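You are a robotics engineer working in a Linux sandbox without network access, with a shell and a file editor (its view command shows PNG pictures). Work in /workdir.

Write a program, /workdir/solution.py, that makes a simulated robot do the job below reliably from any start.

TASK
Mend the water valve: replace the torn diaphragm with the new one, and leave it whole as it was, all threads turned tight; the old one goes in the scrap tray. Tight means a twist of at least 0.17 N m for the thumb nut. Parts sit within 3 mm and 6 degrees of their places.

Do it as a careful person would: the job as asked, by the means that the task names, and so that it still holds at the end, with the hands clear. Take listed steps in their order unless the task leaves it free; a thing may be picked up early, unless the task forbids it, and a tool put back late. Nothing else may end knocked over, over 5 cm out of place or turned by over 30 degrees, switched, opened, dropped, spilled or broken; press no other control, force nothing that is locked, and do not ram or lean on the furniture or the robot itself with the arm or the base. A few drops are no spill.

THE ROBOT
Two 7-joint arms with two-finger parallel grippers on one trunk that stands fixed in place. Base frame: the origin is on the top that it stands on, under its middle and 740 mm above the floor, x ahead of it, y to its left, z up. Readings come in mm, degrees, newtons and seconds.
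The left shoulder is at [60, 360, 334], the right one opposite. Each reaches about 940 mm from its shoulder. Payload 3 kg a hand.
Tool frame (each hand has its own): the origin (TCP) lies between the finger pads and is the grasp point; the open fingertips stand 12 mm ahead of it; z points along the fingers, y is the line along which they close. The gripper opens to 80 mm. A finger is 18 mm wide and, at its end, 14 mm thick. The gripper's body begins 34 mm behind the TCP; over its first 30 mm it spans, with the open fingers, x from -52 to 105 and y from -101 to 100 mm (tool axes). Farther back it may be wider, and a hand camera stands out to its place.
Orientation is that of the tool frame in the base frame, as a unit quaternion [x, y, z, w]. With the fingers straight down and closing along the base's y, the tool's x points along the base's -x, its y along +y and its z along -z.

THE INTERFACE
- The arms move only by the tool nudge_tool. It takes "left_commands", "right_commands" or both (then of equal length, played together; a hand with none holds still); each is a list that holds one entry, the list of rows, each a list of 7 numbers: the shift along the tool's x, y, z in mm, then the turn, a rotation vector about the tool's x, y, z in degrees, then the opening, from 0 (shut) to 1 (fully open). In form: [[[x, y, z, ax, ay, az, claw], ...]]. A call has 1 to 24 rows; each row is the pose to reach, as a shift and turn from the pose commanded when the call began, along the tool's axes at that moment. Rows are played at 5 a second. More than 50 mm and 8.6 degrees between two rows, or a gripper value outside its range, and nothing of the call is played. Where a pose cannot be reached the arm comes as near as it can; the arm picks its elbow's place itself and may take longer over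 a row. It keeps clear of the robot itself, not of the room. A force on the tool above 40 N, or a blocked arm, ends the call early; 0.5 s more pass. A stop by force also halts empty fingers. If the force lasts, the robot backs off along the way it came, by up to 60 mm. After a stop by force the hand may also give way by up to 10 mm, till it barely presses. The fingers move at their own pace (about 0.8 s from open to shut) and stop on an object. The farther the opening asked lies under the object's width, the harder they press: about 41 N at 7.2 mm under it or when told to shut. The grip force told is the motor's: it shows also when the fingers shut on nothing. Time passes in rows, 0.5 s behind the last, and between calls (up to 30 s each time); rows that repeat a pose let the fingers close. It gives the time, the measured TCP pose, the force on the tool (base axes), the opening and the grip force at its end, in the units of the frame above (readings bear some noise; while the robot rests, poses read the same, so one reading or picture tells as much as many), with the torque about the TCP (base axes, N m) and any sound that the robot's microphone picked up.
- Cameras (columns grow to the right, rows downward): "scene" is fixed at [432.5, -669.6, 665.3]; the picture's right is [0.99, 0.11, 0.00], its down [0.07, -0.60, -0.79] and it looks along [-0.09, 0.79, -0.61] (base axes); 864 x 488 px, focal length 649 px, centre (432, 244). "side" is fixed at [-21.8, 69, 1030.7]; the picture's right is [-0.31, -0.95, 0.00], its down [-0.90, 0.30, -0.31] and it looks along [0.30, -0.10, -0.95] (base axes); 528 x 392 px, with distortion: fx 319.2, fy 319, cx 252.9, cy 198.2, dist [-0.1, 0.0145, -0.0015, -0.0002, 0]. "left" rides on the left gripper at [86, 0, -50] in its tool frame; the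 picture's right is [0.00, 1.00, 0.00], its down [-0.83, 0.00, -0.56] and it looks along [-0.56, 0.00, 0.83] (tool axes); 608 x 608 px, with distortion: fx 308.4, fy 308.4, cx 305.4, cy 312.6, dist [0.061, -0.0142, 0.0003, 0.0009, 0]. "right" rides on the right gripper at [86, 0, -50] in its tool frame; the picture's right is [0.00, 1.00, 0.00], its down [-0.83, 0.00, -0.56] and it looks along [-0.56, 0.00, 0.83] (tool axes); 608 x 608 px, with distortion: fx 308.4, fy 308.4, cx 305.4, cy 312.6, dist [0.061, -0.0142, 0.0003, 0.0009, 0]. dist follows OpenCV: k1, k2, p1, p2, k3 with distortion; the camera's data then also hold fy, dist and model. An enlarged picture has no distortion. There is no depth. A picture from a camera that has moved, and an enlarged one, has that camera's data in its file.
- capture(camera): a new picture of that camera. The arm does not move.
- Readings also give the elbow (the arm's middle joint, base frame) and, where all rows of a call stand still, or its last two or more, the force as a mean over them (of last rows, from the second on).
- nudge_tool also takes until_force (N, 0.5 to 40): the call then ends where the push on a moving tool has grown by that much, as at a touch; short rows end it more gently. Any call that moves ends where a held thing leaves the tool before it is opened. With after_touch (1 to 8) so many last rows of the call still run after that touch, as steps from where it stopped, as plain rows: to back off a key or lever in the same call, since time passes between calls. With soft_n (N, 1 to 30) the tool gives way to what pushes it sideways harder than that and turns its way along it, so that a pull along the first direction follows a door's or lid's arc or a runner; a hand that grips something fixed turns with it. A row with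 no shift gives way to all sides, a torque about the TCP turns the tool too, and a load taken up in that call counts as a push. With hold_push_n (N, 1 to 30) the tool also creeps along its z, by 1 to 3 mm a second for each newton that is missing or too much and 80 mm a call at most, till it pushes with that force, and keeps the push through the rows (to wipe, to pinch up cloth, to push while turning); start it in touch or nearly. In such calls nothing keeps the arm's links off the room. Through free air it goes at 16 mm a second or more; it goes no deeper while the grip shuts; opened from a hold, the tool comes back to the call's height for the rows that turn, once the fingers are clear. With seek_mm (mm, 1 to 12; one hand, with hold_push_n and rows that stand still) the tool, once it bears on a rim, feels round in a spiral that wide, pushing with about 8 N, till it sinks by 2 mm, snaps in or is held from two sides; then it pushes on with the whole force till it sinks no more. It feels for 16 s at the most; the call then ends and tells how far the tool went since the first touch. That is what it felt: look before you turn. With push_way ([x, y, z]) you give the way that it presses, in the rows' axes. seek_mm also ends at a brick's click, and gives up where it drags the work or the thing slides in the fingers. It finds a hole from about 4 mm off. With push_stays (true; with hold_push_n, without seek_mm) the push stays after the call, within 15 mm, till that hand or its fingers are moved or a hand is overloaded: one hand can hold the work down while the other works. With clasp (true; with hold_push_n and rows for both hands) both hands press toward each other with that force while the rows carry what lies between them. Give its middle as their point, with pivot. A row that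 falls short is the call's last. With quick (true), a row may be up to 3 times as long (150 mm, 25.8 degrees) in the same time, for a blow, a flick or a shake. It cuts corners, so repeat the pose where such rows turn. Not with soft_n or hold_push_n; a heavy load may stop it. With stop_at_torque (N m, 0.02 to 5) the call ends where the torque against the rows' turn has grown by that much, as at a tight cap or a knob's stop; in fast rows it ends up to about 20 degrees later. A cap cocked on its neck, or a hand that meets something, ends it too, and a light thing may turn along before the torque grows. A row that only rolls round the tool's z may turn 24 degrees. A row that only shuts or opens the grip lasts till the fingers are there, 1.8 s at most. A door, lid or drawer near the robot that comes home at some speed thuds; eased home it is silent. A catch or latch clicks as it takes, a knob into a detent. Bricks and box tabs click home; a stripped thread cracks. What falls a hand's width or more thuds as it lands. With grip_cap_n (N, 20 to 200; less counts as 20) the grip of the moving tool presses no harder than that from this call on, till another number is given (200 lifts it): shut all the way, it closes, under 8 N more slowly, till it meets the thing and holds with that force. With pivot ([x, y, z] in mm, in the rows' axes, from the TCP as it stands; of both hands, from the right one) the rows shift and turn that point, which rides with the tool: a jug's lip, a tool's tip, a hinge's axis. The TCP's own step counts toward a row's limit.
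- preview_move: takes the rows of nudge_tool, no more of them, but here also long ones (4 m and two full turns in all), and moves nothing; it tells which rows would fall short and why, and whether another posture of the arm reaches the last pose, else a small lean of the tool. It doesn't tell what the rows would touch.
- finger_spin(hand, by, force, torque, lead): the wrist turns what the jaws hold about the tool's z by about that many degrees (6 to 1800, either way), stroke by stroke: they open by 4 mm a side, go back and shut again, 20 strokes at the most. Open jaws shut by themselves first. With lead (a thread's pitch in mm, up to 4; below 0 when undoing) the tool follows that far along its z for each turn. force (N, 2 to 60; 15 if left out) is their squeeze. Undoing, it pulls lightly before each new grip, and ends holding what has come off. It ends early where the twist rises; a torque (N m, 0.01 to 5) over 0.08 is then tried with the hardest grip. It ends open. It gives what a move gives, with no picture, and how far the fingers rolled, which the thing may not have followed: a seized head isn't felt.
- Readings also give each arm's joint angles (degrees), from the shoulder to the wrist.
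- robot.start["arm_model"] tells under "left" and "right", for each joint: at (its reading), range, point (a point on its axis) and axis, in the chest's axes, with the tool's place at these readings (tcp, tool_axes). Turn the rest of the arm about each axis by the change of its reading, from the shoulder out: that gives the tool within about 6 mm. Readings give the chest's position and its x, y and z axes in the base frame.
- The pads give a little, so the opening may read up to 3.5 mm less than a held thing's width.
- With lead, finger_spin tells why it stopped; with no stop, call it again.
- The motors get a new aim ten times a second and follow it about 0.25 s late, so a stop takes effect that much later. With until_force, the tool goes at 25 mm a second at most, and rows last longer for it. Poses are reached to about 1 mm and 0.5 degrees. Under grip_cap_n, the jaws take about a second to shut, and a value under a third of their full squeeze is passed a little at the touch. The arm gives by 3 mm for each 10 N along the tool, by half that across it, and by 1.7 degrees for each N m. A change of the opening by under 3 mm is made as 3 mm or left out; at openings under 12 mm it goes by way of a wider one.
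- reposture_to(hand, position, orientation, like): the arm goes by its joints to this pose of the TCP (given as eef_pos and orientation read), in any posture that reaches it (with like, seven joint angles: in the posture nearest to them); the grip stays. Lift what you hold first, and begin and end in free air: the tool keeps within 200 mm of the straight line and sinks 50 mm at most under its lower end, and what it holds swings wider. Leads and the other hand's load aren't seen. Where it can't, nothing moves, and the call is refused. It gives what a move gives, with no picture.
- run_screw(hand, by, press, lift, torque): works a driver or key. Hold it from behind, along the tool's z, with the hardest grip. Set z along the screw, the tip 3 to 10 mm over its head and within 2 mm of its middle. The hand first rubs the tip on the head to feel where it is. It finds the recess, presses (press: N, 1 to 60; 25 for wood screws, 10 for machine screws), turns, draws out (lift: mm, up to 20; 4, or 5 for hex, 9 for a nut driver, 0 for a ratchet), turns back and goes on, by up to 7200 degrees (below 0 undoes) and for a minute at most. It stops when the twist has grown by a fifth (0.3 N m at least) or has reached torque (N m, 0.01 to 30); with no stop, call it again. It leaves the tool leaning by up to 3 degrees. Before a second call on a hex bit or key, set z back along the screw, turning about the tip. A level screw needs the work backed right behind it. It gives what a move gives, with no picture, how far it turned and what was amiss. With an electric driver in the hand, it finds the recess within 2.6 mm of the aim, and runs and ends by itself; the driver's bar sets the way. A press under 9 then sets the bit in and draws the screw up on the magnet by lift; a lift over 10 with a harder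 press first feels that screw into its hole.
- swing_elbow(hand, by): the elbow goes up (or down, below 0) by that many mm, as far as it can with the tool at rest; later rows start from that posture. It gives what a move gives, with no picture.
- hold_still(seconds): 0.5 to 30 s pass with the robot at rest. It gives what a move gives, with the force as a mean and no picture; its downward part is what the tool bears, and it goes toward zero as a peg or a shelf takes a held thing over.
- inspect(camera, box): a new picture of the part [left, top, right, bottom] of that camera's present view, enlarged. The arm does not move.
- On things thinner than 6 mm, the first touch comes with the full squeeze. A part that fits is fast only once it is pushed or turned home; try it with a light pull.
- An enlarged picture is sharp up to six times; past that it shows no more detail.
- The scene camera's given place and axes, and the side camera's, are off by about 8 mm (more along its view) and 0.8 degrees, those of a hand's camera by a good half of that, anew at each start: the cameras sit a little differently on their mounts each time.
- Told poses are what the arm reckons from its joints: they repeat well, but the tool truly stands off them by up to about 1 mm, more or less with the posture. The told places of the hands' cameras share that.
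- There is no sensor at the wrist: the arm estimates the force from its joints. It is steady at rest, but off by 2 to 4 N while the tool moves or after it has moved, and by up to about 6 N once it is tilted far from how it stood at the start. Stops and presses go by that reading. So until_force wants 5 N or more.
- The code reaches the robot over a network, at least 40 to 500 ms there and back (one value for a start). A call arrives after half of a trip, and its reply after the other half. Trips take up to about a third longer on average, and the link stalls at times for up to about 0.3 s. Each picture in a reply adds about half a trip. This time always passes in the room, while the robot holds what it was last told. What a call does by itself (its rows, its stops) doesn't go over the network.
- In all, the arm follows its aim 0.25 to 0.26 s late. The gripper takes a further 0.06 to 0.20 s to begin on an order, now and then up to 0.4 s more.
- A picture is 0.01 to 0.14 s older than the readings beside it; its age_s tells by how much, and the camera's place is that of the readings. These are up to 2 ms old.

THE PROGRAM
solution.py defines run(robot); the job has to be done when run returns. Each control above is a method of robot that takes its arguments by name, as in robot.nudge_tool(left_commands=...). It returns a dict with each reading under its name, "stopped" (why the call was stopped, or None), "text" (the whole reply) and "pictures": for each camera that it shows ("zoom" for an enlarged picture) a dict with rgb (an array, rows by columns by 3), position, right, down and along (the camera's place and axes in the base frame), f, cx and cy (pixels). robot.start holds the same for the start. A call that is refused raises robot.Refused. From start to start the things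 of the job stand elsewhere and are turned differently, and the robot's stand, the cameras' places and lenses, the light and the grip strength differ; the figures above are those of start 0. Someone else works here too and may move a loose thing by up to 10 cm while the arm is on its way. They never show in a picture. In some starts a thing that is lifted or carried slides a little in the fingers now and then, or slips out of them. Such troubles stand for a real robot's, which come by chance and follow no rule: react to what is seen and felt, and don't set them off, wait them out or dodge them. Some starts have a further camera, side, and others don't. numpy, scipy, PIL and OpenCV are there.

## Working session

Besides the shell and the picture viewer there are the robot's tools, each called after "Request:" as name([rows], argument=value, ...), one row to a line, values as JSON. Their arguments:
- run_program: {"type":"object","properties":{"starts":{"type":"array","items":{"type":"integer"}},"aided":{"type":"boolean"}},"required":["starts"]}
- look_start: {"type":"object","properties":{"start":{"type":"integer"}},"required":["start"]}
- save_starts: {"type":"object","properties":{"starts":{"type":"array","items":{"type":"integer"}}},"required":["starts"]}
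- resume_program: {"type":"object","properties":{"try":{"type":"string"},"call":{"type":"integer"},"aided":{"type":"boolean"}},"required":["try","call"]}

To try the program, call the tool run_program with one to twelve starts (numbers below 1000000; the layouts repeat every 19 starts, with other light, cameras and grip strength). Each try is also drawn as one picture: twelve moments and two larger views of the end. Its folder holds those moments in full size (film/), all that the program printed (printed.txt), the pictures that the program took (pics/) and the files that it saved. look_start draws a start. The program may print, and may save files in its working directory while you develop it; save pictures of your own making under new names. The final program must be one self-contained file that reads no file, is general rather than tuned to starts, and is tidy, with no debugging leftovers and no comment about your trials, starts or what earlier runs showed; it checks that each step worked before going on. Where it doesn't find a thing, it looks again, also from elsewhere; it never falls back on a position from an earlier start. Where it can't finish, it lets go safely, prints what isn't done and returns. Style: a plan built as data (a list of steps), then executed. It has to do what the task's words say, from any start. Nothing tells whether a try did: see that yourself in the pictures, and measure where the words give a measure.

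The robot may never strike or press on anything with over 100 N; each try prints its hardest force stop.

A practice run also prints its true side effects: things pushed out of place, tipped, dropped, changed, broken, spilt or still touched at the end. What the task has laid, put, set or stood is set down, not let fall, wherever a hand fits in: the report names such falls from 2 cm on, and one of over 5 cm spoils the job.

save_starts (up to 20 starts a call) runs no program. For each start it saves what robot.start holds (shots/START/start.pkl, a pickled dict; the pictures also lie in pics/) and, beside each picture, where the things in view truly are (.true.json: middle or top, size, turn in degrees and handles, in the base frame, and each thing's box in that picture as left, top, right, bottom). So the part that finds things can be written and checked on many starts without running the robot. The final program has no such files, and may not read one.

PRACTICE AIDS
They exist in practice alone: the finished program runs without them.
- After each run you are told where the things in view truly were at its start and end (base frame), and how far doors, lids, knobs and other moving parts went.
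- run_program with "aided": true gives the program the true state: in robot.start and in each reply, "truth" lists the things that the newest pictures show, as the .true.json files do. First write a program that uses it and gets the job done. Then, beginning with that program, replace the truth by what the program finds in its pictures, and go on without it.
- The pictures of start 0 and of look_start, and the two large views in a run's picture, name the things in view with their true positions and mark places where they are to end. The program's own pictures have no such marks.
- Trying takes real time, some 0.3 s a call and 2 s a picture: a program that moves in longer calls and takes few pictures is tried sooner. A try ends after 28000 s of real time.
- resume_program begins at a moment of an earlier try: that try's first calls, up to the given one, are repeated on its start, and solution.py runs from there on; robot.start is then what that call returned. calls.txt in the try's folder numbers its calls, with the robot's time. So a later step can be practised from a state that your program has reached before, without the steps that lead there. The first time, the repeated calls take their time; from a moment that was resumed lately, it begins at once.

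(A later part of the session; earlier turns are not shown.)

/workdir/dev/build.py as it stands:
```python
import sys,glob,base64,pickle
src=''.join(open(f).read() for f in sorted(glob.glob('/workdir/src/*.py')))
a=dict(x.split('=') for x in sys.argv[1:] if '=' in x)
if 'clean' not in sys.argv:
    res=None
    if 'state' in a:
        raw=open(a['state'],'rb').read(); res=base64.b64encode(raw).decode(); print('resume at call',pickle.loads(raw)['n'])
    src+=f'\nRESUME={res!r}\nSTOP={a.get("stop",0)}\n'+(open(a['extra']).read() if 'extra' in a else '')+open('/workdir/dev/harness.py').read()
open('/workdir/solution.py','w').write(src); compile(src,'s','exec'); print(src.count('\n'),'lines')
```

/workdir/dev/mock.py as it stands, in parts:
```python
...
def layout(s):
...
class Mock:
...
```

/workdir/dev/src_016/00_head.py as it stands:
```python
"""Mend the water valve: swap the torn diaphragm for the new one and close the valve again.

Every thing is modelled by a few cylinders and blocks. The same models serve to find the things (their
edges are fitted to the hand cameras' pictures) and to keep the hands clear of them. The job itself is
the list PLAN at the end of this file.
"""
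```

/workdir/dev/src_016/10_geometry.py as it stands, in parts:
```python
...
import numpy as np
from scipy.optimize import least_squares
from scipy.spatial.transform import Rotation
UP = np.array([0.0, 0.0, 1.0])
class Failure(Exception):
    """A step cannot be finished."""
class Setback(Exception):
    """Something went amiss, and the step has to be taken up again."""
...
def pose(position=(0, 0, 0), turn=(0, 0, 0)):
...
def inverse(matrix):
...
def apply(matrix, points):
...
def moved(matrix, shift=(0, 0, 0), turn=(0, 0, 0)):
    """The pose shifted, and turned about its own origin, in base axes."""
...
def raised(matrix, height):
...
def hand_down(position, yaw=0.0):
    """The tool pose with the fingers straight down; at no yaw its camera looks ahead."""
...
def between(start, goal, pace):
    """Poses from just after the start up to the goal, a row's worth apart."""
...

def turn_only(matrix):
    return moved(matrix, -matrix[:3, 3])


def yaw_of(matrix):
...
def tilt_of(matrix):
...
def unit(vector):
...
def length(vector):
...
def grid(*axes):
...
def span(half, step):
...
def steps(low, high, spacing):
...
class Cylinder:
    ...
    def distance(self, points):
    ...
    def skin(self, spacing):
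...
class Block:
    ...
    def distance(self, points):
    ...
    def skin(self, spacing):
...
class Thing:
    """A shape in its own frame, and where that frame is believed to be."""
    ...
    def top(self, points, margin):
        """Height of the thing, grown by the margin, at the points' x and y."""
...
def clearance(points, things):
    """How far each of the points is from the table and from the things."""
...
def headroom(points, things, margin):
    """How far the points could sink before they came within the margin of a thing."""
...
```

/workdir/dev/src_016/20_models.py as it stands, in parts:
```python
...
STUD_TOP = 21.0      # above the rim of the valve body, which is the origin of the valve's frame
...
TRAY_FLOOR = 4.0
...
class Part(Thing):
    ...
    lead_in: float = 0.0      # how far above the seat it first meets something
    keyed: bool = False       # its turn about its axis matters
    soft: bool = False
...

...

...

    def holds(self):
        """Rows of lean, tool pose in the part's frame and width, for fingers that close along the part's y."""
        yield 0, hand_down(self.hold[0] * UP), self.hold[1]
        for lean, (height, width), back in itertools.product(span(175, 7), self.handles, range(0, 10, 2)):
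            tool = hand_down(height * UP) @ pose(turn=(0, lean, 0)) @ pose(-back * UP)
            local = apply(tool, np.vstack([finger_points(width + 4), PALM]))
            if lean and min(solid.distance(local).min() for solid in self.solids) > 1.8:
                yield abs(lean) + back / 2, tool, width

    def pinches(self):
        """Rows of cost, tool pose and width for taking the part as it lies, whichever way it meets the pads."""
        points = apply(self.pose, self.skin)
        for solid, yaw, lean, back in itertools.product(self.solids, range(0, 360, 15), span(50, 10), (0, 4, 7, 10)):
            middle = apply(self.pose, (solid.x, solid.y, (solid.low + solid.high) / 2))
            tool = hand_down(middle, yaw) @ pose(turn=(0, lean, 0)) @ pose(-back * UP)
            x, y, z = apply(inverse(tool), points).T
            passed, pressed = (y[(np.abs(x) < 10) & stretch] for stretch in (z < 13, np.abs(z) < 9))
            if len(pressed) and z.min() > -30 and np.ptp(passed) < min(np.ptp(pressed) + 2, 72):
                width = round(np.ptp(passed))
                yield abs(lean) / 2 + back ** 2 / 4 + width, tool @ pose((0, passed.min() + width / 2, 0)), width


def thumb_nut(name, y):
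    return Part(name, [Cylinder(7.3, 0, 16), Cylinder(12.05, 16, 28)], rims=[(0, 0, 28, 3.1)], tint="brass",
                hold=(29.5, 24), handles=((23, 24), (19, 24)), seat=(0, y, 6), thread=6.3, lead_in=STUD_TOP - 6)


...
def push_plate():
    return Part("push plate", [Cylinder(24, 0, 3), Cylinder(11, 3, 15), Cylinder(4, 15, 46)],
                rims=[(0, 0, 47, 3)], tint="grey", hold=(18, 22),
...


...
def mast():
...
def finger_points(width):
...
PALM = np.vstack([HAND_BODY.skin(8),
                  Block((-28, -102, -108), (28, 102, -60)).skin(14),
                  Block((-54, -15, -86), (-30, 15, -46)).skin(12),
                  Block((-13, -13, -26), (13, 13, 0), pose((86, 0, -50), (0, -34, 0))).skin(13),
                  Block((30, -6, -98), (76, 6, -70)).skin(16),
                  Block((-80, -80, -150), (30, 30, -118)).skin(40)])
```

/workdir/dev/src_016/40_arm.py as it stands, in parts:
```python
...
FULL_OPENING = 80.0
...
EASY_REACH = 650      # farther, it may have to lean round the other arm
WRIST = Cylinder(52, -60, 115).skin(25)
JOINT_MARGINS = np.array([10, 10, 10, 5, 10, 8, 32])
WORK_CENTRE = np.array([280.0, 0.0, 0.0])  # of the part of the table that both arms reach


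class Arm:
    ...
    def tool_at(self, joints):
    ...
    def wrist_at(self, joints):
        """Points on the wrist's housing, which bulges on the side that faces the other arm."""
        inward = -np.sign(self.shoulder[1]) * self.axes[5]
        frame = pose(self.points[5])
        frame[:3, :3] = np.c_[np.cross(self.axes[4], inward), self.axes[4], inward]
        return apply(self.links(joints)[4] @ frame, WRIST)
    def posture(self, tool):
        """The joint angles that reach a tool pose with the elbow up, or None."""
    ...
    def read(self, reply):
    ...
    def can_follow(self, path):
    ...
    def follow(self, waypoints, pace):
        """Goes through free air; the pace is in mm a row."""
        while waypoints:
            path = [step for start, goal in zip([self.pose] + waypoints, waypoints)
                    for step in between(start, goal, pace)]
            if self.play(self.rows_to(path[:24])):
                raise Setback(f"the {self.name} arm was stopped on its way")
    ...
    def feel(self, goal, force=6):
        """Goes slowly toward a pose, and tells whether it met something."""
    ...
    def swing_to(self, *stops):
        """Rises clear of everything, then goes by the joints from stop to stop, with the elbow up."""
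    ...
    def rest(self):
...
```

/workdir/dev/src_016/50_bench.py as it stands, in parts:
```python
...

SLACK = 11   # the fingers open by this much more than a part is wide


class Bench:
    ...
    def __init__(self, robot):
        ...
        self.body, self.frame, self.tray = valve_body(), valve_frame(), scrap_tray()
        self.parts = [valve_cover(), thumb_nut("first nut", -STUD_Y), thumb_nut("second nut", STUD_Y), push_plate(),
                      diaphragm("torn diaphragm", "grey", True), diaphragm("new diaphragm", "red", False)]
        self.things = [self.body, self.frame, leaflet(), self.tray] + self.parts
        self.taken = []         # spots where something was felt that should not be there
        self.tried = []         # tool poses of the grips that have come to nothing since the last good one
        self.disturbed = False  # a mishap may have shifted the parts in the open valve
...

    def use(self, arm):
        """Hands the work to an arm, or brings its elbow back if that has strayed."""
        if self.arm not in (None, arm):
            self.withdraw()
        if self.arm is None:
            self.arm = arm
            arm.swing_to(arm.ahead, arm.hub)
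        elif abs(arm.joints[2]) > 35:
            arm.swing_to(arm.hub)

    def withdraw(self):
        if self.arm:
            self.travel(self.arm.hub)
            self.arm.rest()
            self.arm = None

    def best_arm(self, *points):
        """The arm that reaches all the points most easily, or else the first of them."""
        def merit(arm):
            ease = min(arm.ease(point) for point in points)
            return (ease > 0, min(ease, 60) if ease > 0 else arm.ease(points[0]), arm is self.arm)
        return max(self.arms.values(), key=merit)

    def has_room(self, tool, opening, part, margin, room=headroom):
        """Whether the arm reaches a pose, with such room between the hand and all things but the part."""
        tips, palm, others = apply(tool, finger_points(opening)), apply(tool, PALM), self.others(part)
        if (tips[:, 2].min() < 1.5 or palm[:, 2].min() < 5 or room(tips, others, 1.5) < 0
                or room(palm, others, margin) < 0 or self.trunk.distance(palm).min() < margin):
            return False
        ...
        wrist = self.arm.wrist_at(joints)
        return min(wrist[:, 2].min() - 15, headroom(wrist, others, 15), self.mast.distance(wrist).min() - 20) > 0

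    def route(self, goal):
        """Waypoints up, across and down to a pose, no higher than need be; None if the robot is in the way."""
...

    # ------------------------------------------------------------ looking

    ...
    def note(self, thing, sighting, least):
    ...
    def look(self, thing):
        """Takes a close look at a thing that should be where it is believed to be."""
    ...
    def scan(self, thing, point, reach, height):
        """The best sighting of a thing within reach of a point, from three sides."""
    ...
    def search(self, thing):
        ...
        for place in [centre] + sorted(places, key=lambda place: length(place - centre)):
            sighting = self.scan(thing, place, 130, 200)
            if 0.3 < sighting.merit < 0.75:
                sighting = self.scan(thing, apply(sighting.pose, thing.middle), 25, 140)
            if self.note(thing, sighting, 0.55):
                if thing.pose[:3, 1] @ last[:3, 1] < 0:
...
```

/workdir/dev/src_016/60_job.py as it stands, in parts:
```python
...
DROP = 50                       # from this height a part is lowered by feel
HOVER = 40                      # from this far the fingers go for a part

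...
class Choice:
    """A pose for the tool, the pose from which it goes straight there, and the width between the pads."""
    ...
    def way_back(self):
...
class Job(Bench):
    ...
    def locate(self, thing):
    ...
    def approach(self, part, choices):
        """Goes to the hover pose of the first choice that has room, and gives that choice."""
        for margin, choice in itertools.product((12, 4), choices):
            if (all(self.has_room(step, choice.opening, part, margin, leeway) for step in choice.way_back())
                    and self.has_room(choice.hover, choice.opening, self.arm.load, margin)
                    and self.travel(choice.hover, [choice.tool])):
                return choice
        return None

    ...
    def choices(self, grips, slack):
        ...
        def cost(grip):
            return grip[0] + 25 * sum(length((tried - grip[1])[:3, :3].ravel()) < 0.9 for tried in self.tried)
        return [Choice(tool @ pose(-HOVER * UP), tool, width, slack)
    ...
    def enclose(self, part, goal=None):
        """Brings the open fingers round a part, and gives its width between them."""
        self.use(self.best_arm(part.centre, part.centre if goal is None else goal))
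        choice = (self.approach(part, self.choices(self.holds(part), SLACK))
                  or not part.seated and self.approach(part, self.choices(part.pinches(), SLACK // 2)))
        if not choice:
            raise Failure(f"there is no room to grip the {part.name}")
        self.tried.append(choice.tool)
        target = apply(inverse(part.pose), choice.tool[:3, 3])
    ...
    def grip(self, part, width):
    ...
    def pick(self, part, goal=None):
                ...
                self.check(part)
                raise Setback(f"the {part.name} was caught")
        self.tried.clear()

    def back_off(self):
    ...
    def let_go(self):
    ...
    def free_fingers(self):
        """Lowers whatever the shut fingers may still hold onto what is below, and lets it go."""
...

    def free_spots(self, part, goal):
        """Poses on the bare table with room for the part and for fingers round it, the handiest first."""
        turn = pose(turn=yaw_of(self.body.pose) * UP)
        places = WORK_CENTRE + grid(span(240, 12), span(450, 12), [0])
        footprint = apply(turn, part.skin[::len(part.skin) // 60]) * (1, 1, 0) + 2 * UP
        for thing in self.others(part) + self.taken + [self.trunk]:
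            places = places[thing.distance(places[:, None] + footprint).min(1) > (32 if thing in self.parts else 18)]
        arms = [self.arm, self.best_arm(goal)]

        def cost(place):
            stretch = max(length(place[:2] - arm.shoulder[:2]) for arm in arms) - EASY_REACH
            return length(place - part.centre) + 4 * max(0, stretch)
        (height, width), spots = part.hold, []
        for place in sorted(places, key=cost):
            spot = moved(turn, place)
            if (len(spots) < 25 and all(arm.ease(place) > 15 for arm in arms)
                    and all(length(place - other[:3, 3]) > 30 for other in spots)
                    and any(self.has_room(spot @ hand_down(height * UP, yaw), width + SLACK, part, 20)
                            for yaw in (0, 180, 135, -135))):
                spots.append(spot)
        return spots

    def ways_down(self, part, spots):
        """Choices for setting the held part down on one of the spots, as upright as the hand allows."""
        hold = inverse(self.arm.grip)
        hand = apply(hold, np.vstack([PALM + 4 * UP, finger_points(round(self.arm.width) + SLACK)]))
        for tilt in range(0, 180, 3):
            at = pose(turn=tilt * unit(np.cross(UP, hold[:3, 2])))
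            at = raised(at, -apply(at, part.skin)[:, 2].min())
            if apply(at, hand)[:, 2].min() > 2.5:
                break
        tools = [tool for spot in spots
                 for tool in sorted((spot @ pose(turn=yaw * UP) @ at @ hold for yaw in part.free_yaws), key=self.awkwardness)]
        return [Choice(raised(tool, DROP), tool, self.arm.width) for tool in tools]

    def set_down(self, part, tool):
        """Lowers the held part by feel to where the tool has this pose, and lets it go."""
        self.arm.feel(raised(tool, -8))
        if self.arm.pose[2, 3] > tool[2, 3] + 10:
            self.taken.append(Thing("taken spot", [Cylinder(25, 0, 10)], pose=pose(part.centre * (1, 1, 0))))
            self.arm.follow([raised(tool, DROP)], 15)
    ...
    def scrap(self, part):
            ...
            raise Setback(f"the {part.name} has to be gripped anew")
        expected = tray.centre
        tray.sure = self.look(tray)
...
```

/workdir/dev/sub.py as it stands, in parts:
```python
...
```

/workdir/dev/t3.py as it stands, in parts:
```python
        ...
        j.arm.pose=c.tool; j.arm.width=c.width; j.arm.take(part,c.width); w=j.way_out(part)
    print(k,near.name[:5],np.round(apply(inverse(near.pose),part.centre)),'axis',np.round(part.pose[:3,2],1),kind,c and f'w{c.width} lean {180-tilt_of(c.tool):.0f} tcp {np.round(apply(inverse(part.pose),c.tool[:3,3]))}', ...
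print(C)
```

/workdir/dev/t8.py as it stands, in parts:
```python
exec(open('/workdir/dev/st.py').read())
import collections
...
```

```bash
cd /workdir && cat > dev/e.py <<'E'
exec(open('/workdir/dev/sub.py').read())
sub('00_head.py') 
sub('10_geometry.py','from scipy.optimize','from scipy.ndimage import maximum_filter1d\nfrom scipy.optimize')
cut('20_models.py','    def holds(self):','\n\ndef thumb_nut','''    def holds(self):
        """Rows of cost, tool pose in the part's frame and width, for fingers that close along the part's y.

        The cost is the hand's lean. It counts more with the camera down, where the table comes sooner.
        """
        yield 0, hand_down(self.hold[0] * UP), self.hold[1]
        for lean, (height, width), back in itertools.product(span(175, 7), self.handles, range(0, 10, 2)):
            tool = hand_down(height * UP) @ pose(turn=(0, lean, 0)) @ pose(-back * UP)
            local = apply(tool, np.vstack([finger_points(width + 4), PALM]))
            if lean and min(solid.distance(local).min() for solid in self.solids) > 1.8:
                yield abs(lean) + np.clip(-0.5 * lean, 0, 22) + back / 2, tool, width

    def pinches(self):
        """Rows of cost, tool pose and width for taking the part as it lies, whichever way it meets the pads."""
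        points = apply(self.pose, self.skin)
        for solid, yaw, lean in itertools.product(self.solids, range(0, 360, 15), span(50, 10)):
            middle = apply(self.pose, (solid.x, solid.y, (solid.low + solid.high) / 2))
            for aside, back in grid((0, -6, 6), (0, 4, 7, 10)):
                tool = hand_down(middle, yaw) @ pose(turn=(0, lean, 0)) @ pose((aside, 0, -back))
                x, y, z = apply(inverse(tool), points).T
                passed, pressed = y[(np.abs(x) < 10) & (z < 13)], y[(np.abs(x) < 9) & (np.abs(z) < 9)]
                if len(pressed) and z.min() > -30 and np.ptp(passed) < min(np.ptp(pressed) + 2, 72):
                    width = round(np.ptp(passed))
                    cost = abs(lean) / 2 + back ** 2 / 4 + 3 * abs(aside) + abs(width - self.hold[1])
                    yield cost, tool @ pose((0, passed.min() + width / 2, 0)), width
''')
cut('50_bench.py','    def use(self, arm):','    def has_room','''    def use(self, arm):
        """Hands the work to an arm, or brings it back to the hub if its elbow has strayed or it is hemmed in."""
        if self.arm not in (None, arm):
            self.withdraw()
        if self.arm is None:
            self.arm = arm
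            arm.swing_to(arm.ahead, arm.hub)
        elif abs(arm.joints[2]) > 35 or not self.route(arm.hub):
            self.travel(arm.hub)
            arm.swing_to(arm.hub)

    def withdraw(self):
        if self.arm:
            self.travel(self.arm.hub)
            self.arm.rest()
            self.arm = None

    def arms_for(self, *points):
        """The arms by how easily they reach all the points, or else the first of them."""
        def merit(arm):
            ease = min(arm.ease(point) for point in points)
            return (ease > 0, min(ease, 60) if ease > 0 else arm.ease(points[0]), arm is self.arm)
        return sorted(self.arms.values(), key=merit, reverse=True)

    def best_arm(self, point):
        return self.arms_for(point)[0]

''')
cut('50_bench.py','    def route(self, goal):','    # ------------------------------------------------------------ looking','''    def lifted(self, track):
        """The poses of a track, raised in one arch that is just high enough to clear all things."""
        bulk, others, needs = self.arm.bulk, self.others(self.arm.load), []
        for step in track:
            points = apply(step, bulk)
            needs.append(step[2, 3] - min(headroom(points, others, 10), points[:, 2].min() - 10))
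        arch = np.minimum(np.maximum.accumulate(needs), np.maximum.accumulate(needs[::-1])[::-1])
        return [raised(step, max(0, height - step[2, 3])) for step, height in zip(track, maximum_filter1d(arch, 3))]

    def route(self, goal, beyond=()):
        """A clear way to a pose and the poses beyond it, straight or by the middle of the table; or None."""
        arm, last = self.arm, self.arm.posture(goal)
        if last is None:
            return None
        middle = arm.posture(hand_down(WORK_CENTRE + 130 * UP))[:6]
        for vias in ([], [np.r_[middle, arm.joints[6]], np.r_[middle, last[6]]]):
            corners, track = [arm.joints] + vias + [last], [arm.pose]
            for start, end in zip(corners, corners[1:]):
                track += [arm.tool_at(start + share * (end - start))
                          for share in steps(0, 1, 7 / (np.abs(end - start).max() + 1))[1:]]
            track[-1] = goal
            track = self.lifted(track[:1] + path_through(track, 30)) + [goal]
            if (all(self.trunk.distance(apply(step, PALM)).min() > 4 for step in track)
                    and arm.can_follow(track + list(beyond))):
                return track
        return None

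    def travel(self, goal, beyond=()):
        """Goes to a pose if the arm can get there, and on through the poses beyond. Tells whether it went."""
        route = self.route(goal, beyond)
        if route:
            self.arm.follow(route, 40)
        return bool(route)

''')
sub('10_geometry.py','def turn_only','''def path_through(waypoints, pace):
    return [step for start, goal in zip(waypoints, waypoints[1:]) for step in between(start, goal, pace)]


def turn_only''')
sub('40_arm.py','''            path = [step for start, goal in zip([self.pose] + waypoints, waypoints)
                    for step in between(start, goal, pace)]
''','''            path = path_through([self.pose] + waypoints, pace)
''')
sub('50_bench.py','''            sighting = self.scan(thing, place, 130, 200)
            if 0.3 < sighting.merit < 0.75:
                sighting = self.scan(thing, apply(sighting.pose, thing.middle), 25, 140)
            if self.note(thing, sighting, 0.55):''','''            sighting = glimpse = self.scan(thing, place, 130, 200)
            if 0.3 < glimpse.merit < 0.7:
                sighting = self.scan(thing, apply(glimpse.pose, thing.middle), 25, 140)
            if self.note(thing, sighting, min(0.55, 1.1 - glimpse.merit)):''',
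'# tool poses of the grips that have come to nothing since the last good one','# tool poses of the grips that were tried in this step')
sub('60_job.py','''        for margin, choice in itertools.product((12, 4), choices):
            if (all(self.has_room(step, choice.opening, part, margin, leeway) for step in choice.way_back())
                    and self.has_room(choice.hover, choice.opening, self.arm.load, margin)
                    and self.travel(choice.hover, [choice.tool])):
                return choice
        return None''','''        for margin, options in zip((12, 4), itertools.tee(choices)):
            for choice in options:
                if (all(self.has_room(step, choice.opening, part, margin, leeway) for step in choice.way_back())
                        and self.has_room(choice.hover, choice.opening, self.arm.load, margin)
                        and self.travel(choice.hover, [choice.tool, choice.tool @ pose(-HOVER * UP)])):
                    return choice
        return None''',
'''            return grip[0] + 25 * sum(length((tried - grip[1])[:3, :3].ravel()) < 0.9 for tried in self.tried)''',
'''            return grip[0] + 25 * sum(length(((tried - grip[1]) / (1, 1, 1, 40)).ravel()) < 1 for tried in self.tried)''',
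'''        self.use(self.best_arm(part.centre, part.centre if goal is None else goal))
        choice = (self.approach(part, self.choices(self.holds(part), SLACK))
                  or not part.seated and self.approach(part, self.choices(part.pinches(), SLACK // 2)))
        if not choice:
            raise Failure(f"there is no room to grip the {part.name}")
''','''        for arm in self.arms_for(part.centre, part.centre if goal is None else goal):
            self.use(arm)
            choice = (self.approach(part, self.choices(self.holds(part), SLACK))
                      or not part.seated and self.approach(part, self.choices(part.pinches(), SLACK // 2)))
            if choice:
                break
        else:
            raise Failure(f"there is no room to grip the {part.name}")
''',
'''                raise Setback(f"the {part.name} was caught")
        self.tried.clear()
''','''                raise Setback(f"the {part.name} was caught")
''')
cut('60_job.py','    def free_spots','        expected = tray.centre','''    def free_spots(self, part, goal):
        """Poses on the bare table with room for the part and for fingers round it, the handiest first."""
        (height, width), taker = part.hold, self.best_arm(goal)

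        def cost(place):
            stretch = max(length(place[:2] - arm.shoulder[:2]) for arm in (self.arm, taker)) - EASY_REACH
            return length(place - part.centre) + 4 * max(0, stretch) + 1000 * (taker.ease(place) < 15)
        for quarter in (0, 2, 1, 3) if part.keyed else (0,):
            turn = pose(turn=(yaw_of(self.body.pose) + 90 * quarter) * UP)
            footprint = apply(turn, part.skin[::len(part.skin) // 60]) * (1, 1, 0) + 2 * UP
            places, given = WORK_CENTRE + grid(span(240, 12), span(480, 12), [0]), []
            for thing in self.others(part) + self.taken + [self.trunk]:
                places = places[thing.distance(places[:, None] + footprint).min(1) > (32 if thing in self.parts else 18)]
            for place in sorted(places, key=cost):
                spot = moved(turn, place)
                if (self.arm.ease(place) > 15 and all(length(place - other) > 35 for other in given)
                        and any(self.has_room(spot @ hand_down(height * UP, yaw), width + SLACK, part, 20)
                                for yaw in (0, 180, 135, -135))):
                    given.append(place)
                    yield spot

    def rests(self, part):
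        """Poses in which the hand can rest the held part on a top, from the most upright to the easiest."""
        hold, rests = inverse(self.arm.grip), []
        tips = finger_points(round(self.arm.width) + SLACK)
        for tilt in np.arange(180 - tilt_of(hold), -3, -3).clip(0):
            at = pose(turn=tilt * unit(np.cross(UP, hold[:3, 2])))
            foot = apply(at, part.skin)[:, 2].min()
            lowest = min(foot, apply(at @ hold, tips)[:, 2].min() - 2, apply(at @ hold, PALM)[:, 2].min() - 6)
            if foot - lowest < (12 if part.soft else 1) or not rests:
                rests.insert(0, raised(at, -lowest))
        return rests[:-1:8] + rests[-1:]

    def ways_down(self, part, spot, rest):
        tools = (spot @ pose(turn=yaw * UP) @ rest @ inverse(self.arm.grip) for yaw in part.free_yaws)
        return [Choice(raised(tool, DROP), tool, self.arm.width) for tool in sorted(tools, key=self.awkwardness)]

    def can_right(self, part, at):
        """Whether a part let go at a pose will stand, or else lie where a leaning hand can take it by its top."""
        place, yaw = at[:3, 3] * (1, 1, 0) + 25 * UP, np.degrees(np.arctan2(at[1, 2], at[0, 2]))
        tools = (hand_down(place, yaw + turn) @ pose(turn=(0, lean, 0)) for turn, lean in ((0, 50), (180, -32)))
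        return tilt_of(at) < 12 or self.arm.ease(place) > 110 and any(
            self.has_room(tool, FULL_OPENING, part, 25) for tool in tools)

    def set_down(self, part, tool):
        """Lowers the held part by feel to where the tool has this pose, and lets it go."""
        self.arm.feel(raised(tool, -min(8, apply(tool, PALM)[:, 2].min() - 2)))
        if self.arm.pose[2, 3] > tool[2, 3] + 10:
            self.taken.append(Thing("taken spot", [Cylinder(25, 0, 10)], pose=pose(part.centre * (1, 1, 0))))
            self.arm.follow([raised(tool, DROP)], 15)
            raise Setback(f"something lies where the {part.name} was to go")
        self.let_go()
        self.check(part)

    def set_aside(self, part, goal=None):
        self.pick(part)
        self.look(part)
        goal = self.body.centre if goal is None else goal
        choices = (choice for rest in self.rests(part) for spot in self.free_spots(part, goal)
                   for choice in self.ways_down(part, spot, rest) if self.can_right(part, choice.tool @ self.arm.grip))
        choice = self.approach(part, choices)
        if choice is None:
            part.sure = False
            self.free_fingers()
            raise Setback(f"there is no free place for the {part.name}")
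        self.set_down(part, choice.tool)
        if not part.standing:
            raise Setback(f"the {part.name} does not stand upright yet")

    def scrap(self, part):
        tray = self.tray
        self.locate(tray)
        self.pick(part, tray.centre)
        self.look(part)
        choice = self.approach(part, (choice for rest in reversed(self.rests(part))
                                      for choice in self.ways_down(part, raised(tray.pose, TRAY_FLOOR), rest)))
        if choice is None:
            self.set_aside(part, tray.centre)
            raise Setback(f"the {part.name} has to be gripped anew")
''')
E
python dev/e.py && cat > dev/t9.py <<'E'
"""planning only: a part lies anyhow near the valve; count the grips until it stands. t9.py NAME SEED N"""
exec(open('/workdir/dev/st.py').read())
import collections
rng=np.random.default_rng(int(sys.argv[2])); name=sys.argv[1]; C=collections.Counter()
REST={'first nut':[(19,0),(135,(75,90)),(181,180)],'push plate':[(62,0),(181,115)],'cover':[(66,0),(150,125),(181,180)],'new diaphragm':[(80,0),(181,(180,180,156))]}[name]
def check(j,p):
    t=tilt_of(p.pose); to=rng.choice(np.ravel(next(b for a,b in REST if t<a))); c=p.centre*(1,1,0)
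    R=pose(turn=rng.normal(0,12*(to>0))*UP)@pose(turn=(to-t)*unit(np.cross(UP,p.pose[:3,2])))@turn_only(p.pose)
    P=pose(c+np.r_[rng.normal(0,7,2),0])@R@pose(-p.middle); p.pose=raised(P,-apply(P,p.skin)[:,2].min()); p.sure=True; OUT.append(f'<{t:.0f}>{to}')
Job.check=check; Job.locate=lambda j,p: None if p.sure else check(j,p)
for it in range(int(sys.argv[3])):
    k=rng.integers(19); L=layout(k); M=Mock(k); OUT=[]; j=Job(M); N={t.name:t for t in j.things}
    for n,p in L.items(): N[n].pose,N[n].sure=p,True
    L={}; j.frame.pose,j.frame.sure=pose(j.body.pose[:3,3]*(1,1,0)),True
    order=['first nut','second nut','cover','push plate','torn diaphragm','new diaphragm']; gone=order[:order.index(name)+1]
    for p in j.parts[:5]:
        if p.name not in gone: p.pose,p.sure=j.body.pose@pose(p.seat),True
    part=N[name]; part.seated=False; part.sure=True; O=j.others(part)+[j.trunk]
    while 1:
        tilt=rng.choice(np.hstack([b for a,b in REST[1:]]))
        R=pose(turn=rng.uniform(0,360)*UP)@pose(turn=(tilt,0,0))@pose(turn=rng.uniform(0,360)*UP*(name!='cover'))
        c=j.body.centre*(1,1,0)+(rng.uniform(-110,110),rng.uniform(-170,170),0)
        P=pose(c)@R@pose(-part.middle); P=raised(P,-apply(P,part.skin)[:,2].min())
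        hs=[h for h in (0,4,7.5) if clearance(apply(raised(P,h),part.skin),O).min()>-.3]
        if hs and (hs[0] or rng.random()<.3): break
    part.pose=raised(P,hs[0]); j.use(j.best_arm(part.centre)); t=time.time(); c=np.round(part.centre-j.body.pose[:3,3]*(1,1,0)); res='many'
    for n in range(1,9):
        try: j.set_aside(part); res=n; break
        except Setback as e: pass
        except Failure as e: res='FAIL'; break
    C[res]+=1; print(k,c,tilt,res,' '.join(o.split(':')[-1] for o in OUT).replace(' LEAN','/').replace(' <','<'),f'{time.time()-t:.0f}s',flush=True)
print(C)
E
(timeout 560 python dev/t9.py 'first nut' 1 14 > /tmp/a.txt 2>&1 & timeout 560 python dev/t9.py 'first nut' 2 14 > /tmp/b.txt 2>&1; wait; cat /tmp/a.txt /tmp/b.txt | sed -E 's/y-?[0-9]+//g; s/ +/ /g' | cut -c1-220)
```

```text
8 [103. 5. 11.] 75 1 l(393,106)/19 l(390,105)/56<0>0 2s
10 [ 67. -105. 19.] 90 2 l(338,-110)/22 l(525,399)/57 SLOW6<27>75 l(544,403)/47 l(518,397)/28<0>0 9s
1 [-96. 111. 14.] 180 2 r(186,210)/19 r(415,-59)/51 SLOW7<110>90 r(422,-69)/27 r(421,-60)/57<6>0 10s
12 [ 29. -41. 19.] 75 FAIL NONE NONE SLOW10 NONE NONE SLOW10 25s
0 [109. -87. 11.] 75 1 l(337,-33)/13 l(386,-228)/54 SLOW2<9>0 4s
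6 [-17. 56. 18.] 75 2 NONE NONE SLOW9 r(262,-44)/44 r(351,141)/51 SLOW2<68>90 r(368,146)/27 r(355,156)/57<6>0 17s
10 [-83. 79. 12.] 90 2 r(202,81)/10 r(309,204)/54 SLOW4<37>75 r(334,195)/26 r(325,192)/49<0>0 7s
15 [-23. 150. 14.] 180 2 r(259,100)/19 r(387,189)/51<110>75 r(395,185)/26 r(385,193)/49<0>0 4s
18 [-78. 74. 11.] 75 2 NONE r(197,71) r(180,119)<75>75 r(165,119)/33 r(173,144)/36<6>0 5s
2 [ 76. 149. 11.] 75 1 r(346,195)/19 r(349,206)/56<0>0 2s
18 [ 42. -114. 14.] 180 3 NONE l(322,-116) NONE SLOW10<180>180 NONE l(313,-117) l(520,313)/50 SLOW5<130>90 l(530,335)/27 l(523,324)/57<6>0 22s
8 [-97. 48. 12.] 90 2 NONE r(183,146) r(397,118)/3 SLOW4<87>75 r(404,119)/26 r(401,112)/49<0>0 8s
1 [ 67. 113. 12.] 90 2 NONE r(353,212) r(332,234)/6<84>90 r(345,261)/27 r(326,230)/57<6>0 5s
8 [-27. 42. 22.] 180 2 NONE SLOW5 r(244,146)/30 SLOW4 r(514,-334)/36 SLOW8<114>75 r(500,-322)/20 r(515,-324)/56<0>0 20s
Counter({2: 9, 1: 3, 'FAIL': 1, 3: 1})
15 [ -86. -134. 14.] 180 2 l(196,-185)/19 l(497,249)/51 SLOW6<110>90 l(489,249)/48 l(510,252)/36<6>0 9s
14 [ 72. -132. 11.] 75 2 l(360,-131)/4 l(516,311)/57 SLOW6<20>75 l(498,315)/47 l(511,325)/28<0>0 9s
 !! unreachable right [380.85 206.7 42.16] [108.79 -83.48 55.43]
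14 [ 90. 157. 14.] 180 2 r(373,156)/19 r(382,182)/51<110>75 r(392,173)/5 r(389,175)/54<16>0 4s
2 [ 27. -39. 22.] 180 2 NONE SLOW5 l(314,6)/20 SLOW4 l(505,287)/57 SLOW7<103>90 l(485,287)/48 l(435,170)/36<6>0 20s
15 [ -46. -134. 11.] 75 2 l(236,-186)/23 l(492,218)/54 SLOW6<44>90 l(498,217)/27 l(487,217)/57<6>0 9s
10 [ 86. -88. 12.] 90 2 NONE l(360,-85) l(504,372)/6 SLOW5<84>90 l(496,377)/21 l(509,408)/57<13>0 9s
7 [ 33. 154. 11.] 75 1 r(319,113)/33 r(317,108)/36<6>0 2s
4 [ -85. -103. 12.] 90 2 l(190,-4)/8 l(368,-94)/54 SLOW2<44>90 l(350,-87)/27 l(367,-97)/57<6>0 5s
18 [-93. 83. 11.] 75 2 r(178,84)/5 r(297,204)/57 SLOW4<20>90 r(322,207)/27 r(313,204)/57<6>0 7s
13 [ 86. 155. 14.] 180 2 l(364,104)/19 l(526,418)/51 SLOW4<110>90 l(525,438)/27 l(523,432)/57<6>0 6s
6 [ -59. -148. 11.] 75 2 l(218,-243)/17 l(490,144)/57 SLOW8<34>75 l(497,143)/12 l(486,144)/54<9>0 11s
 !! unreachable left [ 414.77 -134.77 44.02] [ -47.84 -115.5 -25.98]
6 [-75. -83. 12.] 90 2 NONE l(207,-184) l(388,-174)/3 SLOW4<87>90 l(393,-186)/27 l(391,-111)/57<6>0 8s
3 [-12. 71. 19.] 75 2 r(269,167)/44 r(509,-359)/51 SLOW6<68>75 r(496,-363)/19 r(511,-360)/56<0>0 10s
6 [-35. -45. 19.] 90 2 NONE l(239,-155)/20 SLOW3 l(390,-4)/15 SLOW15<58>75 l(411,-11)/26 l(403,-15)/49<0>0 23s
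Counter({2: 13, 1: 1})
```

```bash
cd /workdir && cat > dev/e.py <<'E'
exec(open('/workdir/dev/sub.py').read())
sub('10_geometry.py','''def path_through(waypoints, pace):
    return [step for start, goal in zip(waypoints, waypoints[1:]) for step in between(start, goal, pace)]


''','')
sub('40_arm.py','''            path = path_through([self.pose] + waypoints, pace)
''','''            path = [step for start, goal in zip([self.pose] + waypoints, waypoints)
                    for step in between(start, goal, pace)]
''',
'WRIST = Cylinder(52, -60, 115).skin(25)\n','WRIST = np.vstack([Cylinder(52, -60, 115).skin(25), Block((-45, -300, -35), (45, -60, 35)).skin(35)])\n',
'JOINT_MARGINS = np.array([10, 10, 10, 5, 10, 8, 32])\n','JOINT_MARGINS = np.array([10, 10, 10, 5, 10, 8, 32])\nJOINT_STEPS = np.array([3, 3, 3, 3.5, 5, 5, 6])  # degrees a row\n',
'''"""Points on the wrist's housing, which bulges on the side that faces the other arm."""''','''"""Points on the forearm and the wrist's housing, which bulges on the side that faces the other arm."""''')
cut('50_bench.py','    def lifted(self, track):','    def travel','''    def arch(self, track, postures):
        """The poses of a track, raised in one arch that is just high enough to clear all things."""
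        bulk, others, needs = self.arm.bulk, self.others(self.arm.load), []
        for step, joints in zip(track, postures):
            points = np.vstack([apply(step, bulk), self.arm.wrist_at(joints)])
            needs.append(step[2, 3] - min(headroom(points, others, 10), points[:, 2].min() - 10))
        heights = np.minimum(np.maximum.accumulate(needs), np.maximum.accumulate(needs[::-1])[::-1])
        return [raised(step, max(0, height - step[2, 3])) for step, height in zip(track, maximum_filter1d(heights, 3))]

    def route(self, goal, beyond=()):
        """A clear way to a pose and the poses beyond it, straight or by the middle of the table; or None."""
        arm, last = self.arm, self.arm.posture(goal)
        if last is None:
            return None
        middle = arm.posture(hand_down(WORK_CENTRE + 130 * UP))[:6]
        for vias in ([], [np.r_[middle, arm.joints[6]], np.r_[middle, last[6]]]):
            postures = [arm.joints]
            for joints in vias + [last]:
                count = int(np.abs((joints - postures[-1]) / JOINT_STEPS).max()) + 2
                postures += list(np.linspace(postures[-1], joints, count)[1:])
            track = self.arch([arm.pose, *map(arm.tool_at, postures[1:-1]), goal], postures) + [goal]
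            if (all(self.trunk.distance(apply(step, PALM)).min() > 4 for step in track)
                    and arm.can_follow(track + list(beyond))):
                return track
        return None

''')
sub('50_bench.py','''        return min(wrist[:, 2].min() - 15, headroom(wrist, others, 15), self.mast.distance(wrist).min() - 20) > 0''',
'''        return min(wrist[:, 2].min() - 15, FAR_EDGE - wrist[:, 0].max(), headroom(wrist, others, 15),
                   self.mast.distance(wrist).min() - 20) > 0''',
'SLACK = 11   # the fingers open by this much more than a part is wide','SLACK = 11      # the fingers open by this much more than a part is wide\nFAR_EDGE = 690  # the arms go no farther ahead, for the wall behind the table')
sub('60_job.py','''        return tilt_of(at) < 12 or self.arm.ease(place) > 110 and any(
            self.has_room(tool, FULL_OPENING, part, 25) for tool in tools)''','''        return tilt_of(at) < 12 or any(self.has_room(tool, FULL_OPENING, part, 45) for tool in tools)''')
E
python dev/e.py; python - <<'E'
exec(open('/workdir/dev/st.py').read())
j=Job(Mock(0))
for a in j.arms.values(): print(a.axes[4], unit(a.points[5]-a.points[3]))
E
( (timeout 280 python dev/t9.py 'push plate' 1 7; timeout 280 python dev/t9.py 'first nut' 5 8) > /tmp/a.txt 2>&1 & (timeout 280 python dev/t9.py 'cover' 2 7; timeout 280 python dev/t9.py 'new diaphragm' 2 5) > /tmp/b.txt 2>&1; wait; cat /tmp/a.txt /tmp/b.txt | sed -E 's/y-?[0-9]+//g; s/ +/ /g; s/ SLOW[0-9]+//g' | cut -c1-200)
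```

```text
[-0.81 -0.    0.58] [ 0.92  0.   -0.4 ]
[ 0.82  0.29 -0.49] [ 0.9   0.31 -0.29]
Traceback (most recent call last):
 File "/workdir/dev/t9.py", line 28, in <module>
 try: j.set_aside(part); res=n; break
 ~~~~~~~~~~~^^^^^^
 File "<string>", line 1430, in set_aside
 File "<string>", line 1350, in pick
 File "<string>", line 1309, in enclose
 File "<string>", line 1107, in look
 File "<string>", line 1000, in valve
 File "<string>", line 264, in __init__
ValueError: matmul: Input operand 1 does not have enough dimensions (has 0, gufunc core with signature (n?,k),(k,m?)->(n?,m?) requires 1)
12 [110. 52. 12.] 90 2 NONE NONE NONE r(390,1) r(433,206)/3<87>75 r(450,197)/26 r(441,168)/49<0>0 26s
12 [-50. 129. 14.] 180 2 r(231,80)/19 r(423,153)/51<110>75 r(424,150)/26 r(415,156)/49<0>0 6s
 !! unreachable right [460.17 168. 44.02] [ -0. -123. 0.]
12 [-107. 147. 14.] 180 2 r(176,97)/19 r(435,165)/51<110>90 r(441,161)/27 r(427,168)/57<6>0 6s
16 [-79. 9. 12.] 90 2 NONE r(189,-0)/10 r(527,-406)/60<20>75 r(539,-408)/47 r(517,-422)/28<0>0 16s
5 [21. 81. 19.] 90 2 NONE r(255,133) r(463,-184)/24<66>90 r(479,-188)/21 r(507,-215)/57<13>0 16s
9 [-35. 110. 19.] 90 1 r(252,118)/31 r(265,133)/57<6>0 2s
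17 [ -1. -153. 12.] 90 2 NONE NONE r(276,-196)/21 r(204,99)/9<61>90 r(199,104)/48 r(474,-276)/36<6>0 31s
16 [-56. 123. 12.] 90 2 r(225,118)/10 r(455,-412)/54<44>75 r(485,-428)/47 r(475,-421)/28<0>0 15s
Counter({2: 7, 1: 1})
Traceback (most recent call last):
 File "/workdir/dev/t9.py", line 28, in <module>
 try: j.set_aside(part); res=n; break
 ~~~~~~~~~~~^^^^^^
 File "<string>", line 1430, in set_aside
 File "<string>", line 1350, in pick
 File "<string>", line 1309, in enclose
 File "<string>", line 1107, in look
 File "<string>", line 1000, in valve
 File "<string>", line 264, in __init__
ValueError: matmul: Input operand 1 does not have enough dimensions (has 0, gufunc core with signature (n?,k),(k,m?)->(n?,m?) requires 1)
Traceback (most recent call last):
 File "/workdir/dev/t9.py", line 28, in <module>
 try: j.set_aside(part); res=n; break
 ~~~~~~~~~~~^^^^^^
 File "<string>", line 1430, in set_aside
 File "<string>", line 1350, in pick
 File "<string>", line 1309, in enclose
 File "<string>", line 1107, in look
 File "<string>", line 1000, in valve
 File "<string>", line 264, in __init__
ValueError: matmul: Input operand 1 does not have enough dimensions (has 0, gufunc core with signature (n?,k),(k,m?)->(n?,m?) requires 1)
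```

```bash
cd /workdir && cat > dev/e.py <<'E'
exec(open('/workdir/dev/sub.py').read())
sub('40_arm.py','''        frame = pose(self.points[5])
        frame[:3, :3] = np.c_[np.cross(self.axes[4], inward), self.axes[4], inward]''','''        onward = np.sign(self.axes[4] @ (self.points[5] - self.points[3])) * self.axes[4]
        frame = pose(self.points[5])
        frame[:3, :3] = np.c_[np.cross(onward, inward), onward, inward]''')
E
python dev/e.py; sed -i 's/        if p.name not in gone: p.pose,p.sure=j.body.pose@pose(p.seat),True/&\n        else: p.seated=False/' dev/t9.py
( (timeout 280 python dev/t9.py 'push plate' 1 7; timeout 280 python dev/t9.py 'first nut' 5 8) > /tmp/a.txt 2>&1 & (timeout 280 python dev/t9.py 'cover' 2 7; timeout 280 python dev/t9.py 'new diaphragm' 2 5) > /tmp/b.txt 2>&1; wait; cat /tmp/a.txt /tmp/b.txt | grep -v '!!' | sed -E 's/y-?[0-9]+//g; s/ +/ /g; s/ SLOW[0-9]+//g' | cut -c1-200)
```

```text
8 [ -21. -101. 21.] 115 1 l(258,-21)/33 l(407,-301)/54<51>0 9s
9 [103. 5. 13.] 115 2 l(365,1)/4 l(414,361)/54<65>115 l(409,379)/31 l(423,383)/45<39>0 9s
16 [ 67. -105. 13.] 115 1 l(365,-102)/6 l(410,383)/51<61>0 11s
8 [-63. 47. 21.] 115 1 r(208,142)/15 r(388,-230)/69<36>0 11s
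0 [-63. 113. 13.] 115 1 r(148,162)/25 r(412,-300)/51<40>0 7s
9 [109. -87. 13.] 115 1 l(392,-106)/21 l(325,-288)/54<51>0 7s
3 [ -29. -133. 13.] 115 1 l(238,-45)/24 l(446,-288)/51<40>0 6s
Counter({1: 6, 2: 1})
12 [110. 52. 12.] 90 2 NONE l(390,1) l(401,159)/3<87>75 l(424,160)/26 l(417,156)/49<0>0 8s
12 [-50. 129. 14.] 180 2 r(231,80)/19 r(423,153)/51<110>75 r(424,150)/26 r(415,156)/49<0>0 6s
12 [-107. 147. 14.] 180 2 r(176,97)/19 r(435,165)/51<110>90 r(441,161)/27 r(427,168)/57<6>0 7s
16 [-79. 9. 12.] 90 2 NONE r(189,-0)/10 r(527,-406)/60<20>75 r(539,-408)/47 r(517,-422)/28<0>0 17s
5 [21. 81. 19.] 90 2 NONE r(255,133) r(463,-184)/24<66>90 r(479,-188)/21 r(507,-215)/57<13>0 18s
9 [-35. 110. 19.] 90 1 r(252,118)/31 r(265,133)/57<6>0 2s
17 [ -1. -153. 12.] 90 2 l(276,-195)/6 l(419,424)/57<34>90 l(427,423)/27 l(415,420)/57<6>0 10s
16 [-56. 123. 12.] 90 2 r(225,118)/10 r(455,-412)/54<44>75 r(485,-428)/47 r(475,-421)/28<0>0 17s
Counter({2: 7, 1: 1})
15 [ -24. -106. 53.] 125 1 l(253,-171)/50 l(444,309)/51<26>0 3s
12 [ 72. -132. 45.] 125 1 NONE l(369,-179) l(484,329)/72<53>0 4s
0 [ 5. -168. 49.] 125 5 l(244,-108)/43 l(433,453)/6<78>125 l(427,446)/55 l(431,452)/3<67>125 l(421,448)/55 l(431,452)/3<67>125 l(438,462)/50 l(457,428)/6<78>125 l(451,425)/57 l(394,458)/48<22>0 99s
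0 [ 86. -88. 45.] 125 3 NONE l(304,-27) l(533,456)/24<101>125 l(544,450)/34 l(434,444)/9<82>125 l(419,449)/57 l(494,462)/27<43>0 66s
8 [ 52. 130. 19.] 180 5 NONE r(335,281) NONE<180>180 NONE r(328,272) NONE<180>180 NONE r(339,168)/10 r(437,-424)/12<158>180 NONE r(455,-413) r(425,-378)/89<91>125 NONE r(375,-356)/10 r(402,-391)/66<57
12 [-70. -68. 45.] 125 1 NONE l(225,-126) l(484,337)/84<41>0 5s
8 [ 61. 115. 49.] 125 1 r(346,196)/37 r(412,-374)/75<16>0 4s
Counter({1: 4, 5: 2, 3: 1})
15 [-90. 34. 12.] 180 2 l(191,-17)/12 l(410,202)/72<96>156 r(422,210)/23 r(388,228)/69<64>0 10s
13 [-88. -17. 12.] 180 4 l(192,-68)/5 l(414,410)/69<106>180 l(421,415)/47 l(425,445)/45<88>180 l(416,443)/26 l(409,445)/72<82>156 l(411,436)/44 l(412,432)/45<67>0 14s
14 [-107. -69. 8.] 180 3 l(175,-70)/26 l(402,276)/45<109>180 r(404,268)/26 r(342,226)/72<82>156 r(328,236)/51 r(330,227)/45<60>0 11s
16 [ 86. -88. 11.] 180 1 l(370,-91)/33 l(416,387)/72<75>0 9s
0 [104. -79. 10.] 156 1 l(335,-32)/13 l(408,-291)/72<75>0 4s
Counter({1: 2, 2: 1, 4: 1, 3: 1})
```

```bash
cd /workdir && cat > dev/e.py <<'E'
exec(open('/workdir/dev/sub.py').read())
sub('20_models.py','''    keyed: bool = False ''','''    tipping: float = 50.0     # up to this tilt it falls back onto its underside
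    keyed: bool = False ''','''thread=6.3, lead_in=STUD_TOP - 6)''','''thread=6.3, lead_in=STUD_TOP - 6,
                tipping=12)''')
sub('60_job.py','return tilt_of(at) < 12 or','return tilt_of(at) < part.tipping or',
'''        for tilt in np.arange(180 - tilt_of(hold), -3, -3).clip(0):
''','''        for tilt in np.unique((180 - tilt_of(hold) - steps(0, MOST_LEAN, 3)).clip(0))[::-1]:
''','HOVER = 40 ','MOST_LEAN = 72                  # degrees that a hand may lean to set a part down\nHOVER = 40 ')
E
python dev/e.py; (python dev/mock.py 0 1 2 3 4 5 6 7 8 9 > /tmp/m1.txt & python dev/mock.py 10 11 12 13 14 15 16 17 18 > /tmp/m2.txt; wait; cat /tmp/m1.txt /tmp/m2.txt | grep -v mended | sed -E 's/(first|secon|cover|push |torn |new d):[lr]\([-0-9,]*\)y-?[0-9]+ ?//g' | cut -c1-200); python dev/build.py; rm -rf dev/src_018; cp -r src dev/src_018
```

```text
0 rows 2518 calls 302 cpu 16 gap 109 LEAN7 LEAN7 
1 rows 2543 calls 302 cpu 15 gap 127 LEAN7 LEAN7 
2 rows 2697 calls 313 cpu 15 gap 128 
3 rows 2550 calls 304 cpu 15 gap 82 
4 rows 2445 calls 299 cpu 13 gap 72 
5 rows 2674 calls 304 cpu 18 gap 36 
6 rows 2507 calls 299 cpu 15 gap 184 
7 rows 2672 calls 314 cpu 16 gap 116 
8 rows 2544 calls 303 cpu 15 gap 165 
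9 rows 2828 calls 322 cpu 16 gap 95 LEAN14 LEAN14 
10 rows 2793 calls 321 cpu 16 gap 80 LEAN14 LEAN14 
11 rows 2609 calls 310 cpu 16 gap 154 LEAN14 LEAN14 
12 rows 2595 calls 309 cpu 15 gap 95 
13 rows 2593 calls 306 cpu 16 gap 99 LEAN14 LEAN14 
14 rows 2734 calls 319 cpu 14 gap 114 
15 rows 2736 calls 316 cpu 16 gap 112 
16 rows 2730 calls 319 cpu 14 gap 134 
   !! unreachable left [260.48 -39.73  96.88] [ 39.51 147.45  -9.85]
17 rows 2517 calls 303 cpu 18 gap 47 LEAN28 SLOW2 LEAN28 
18 rows 2806 calls 321 cpu 15 gap 60 
1736 lines
```

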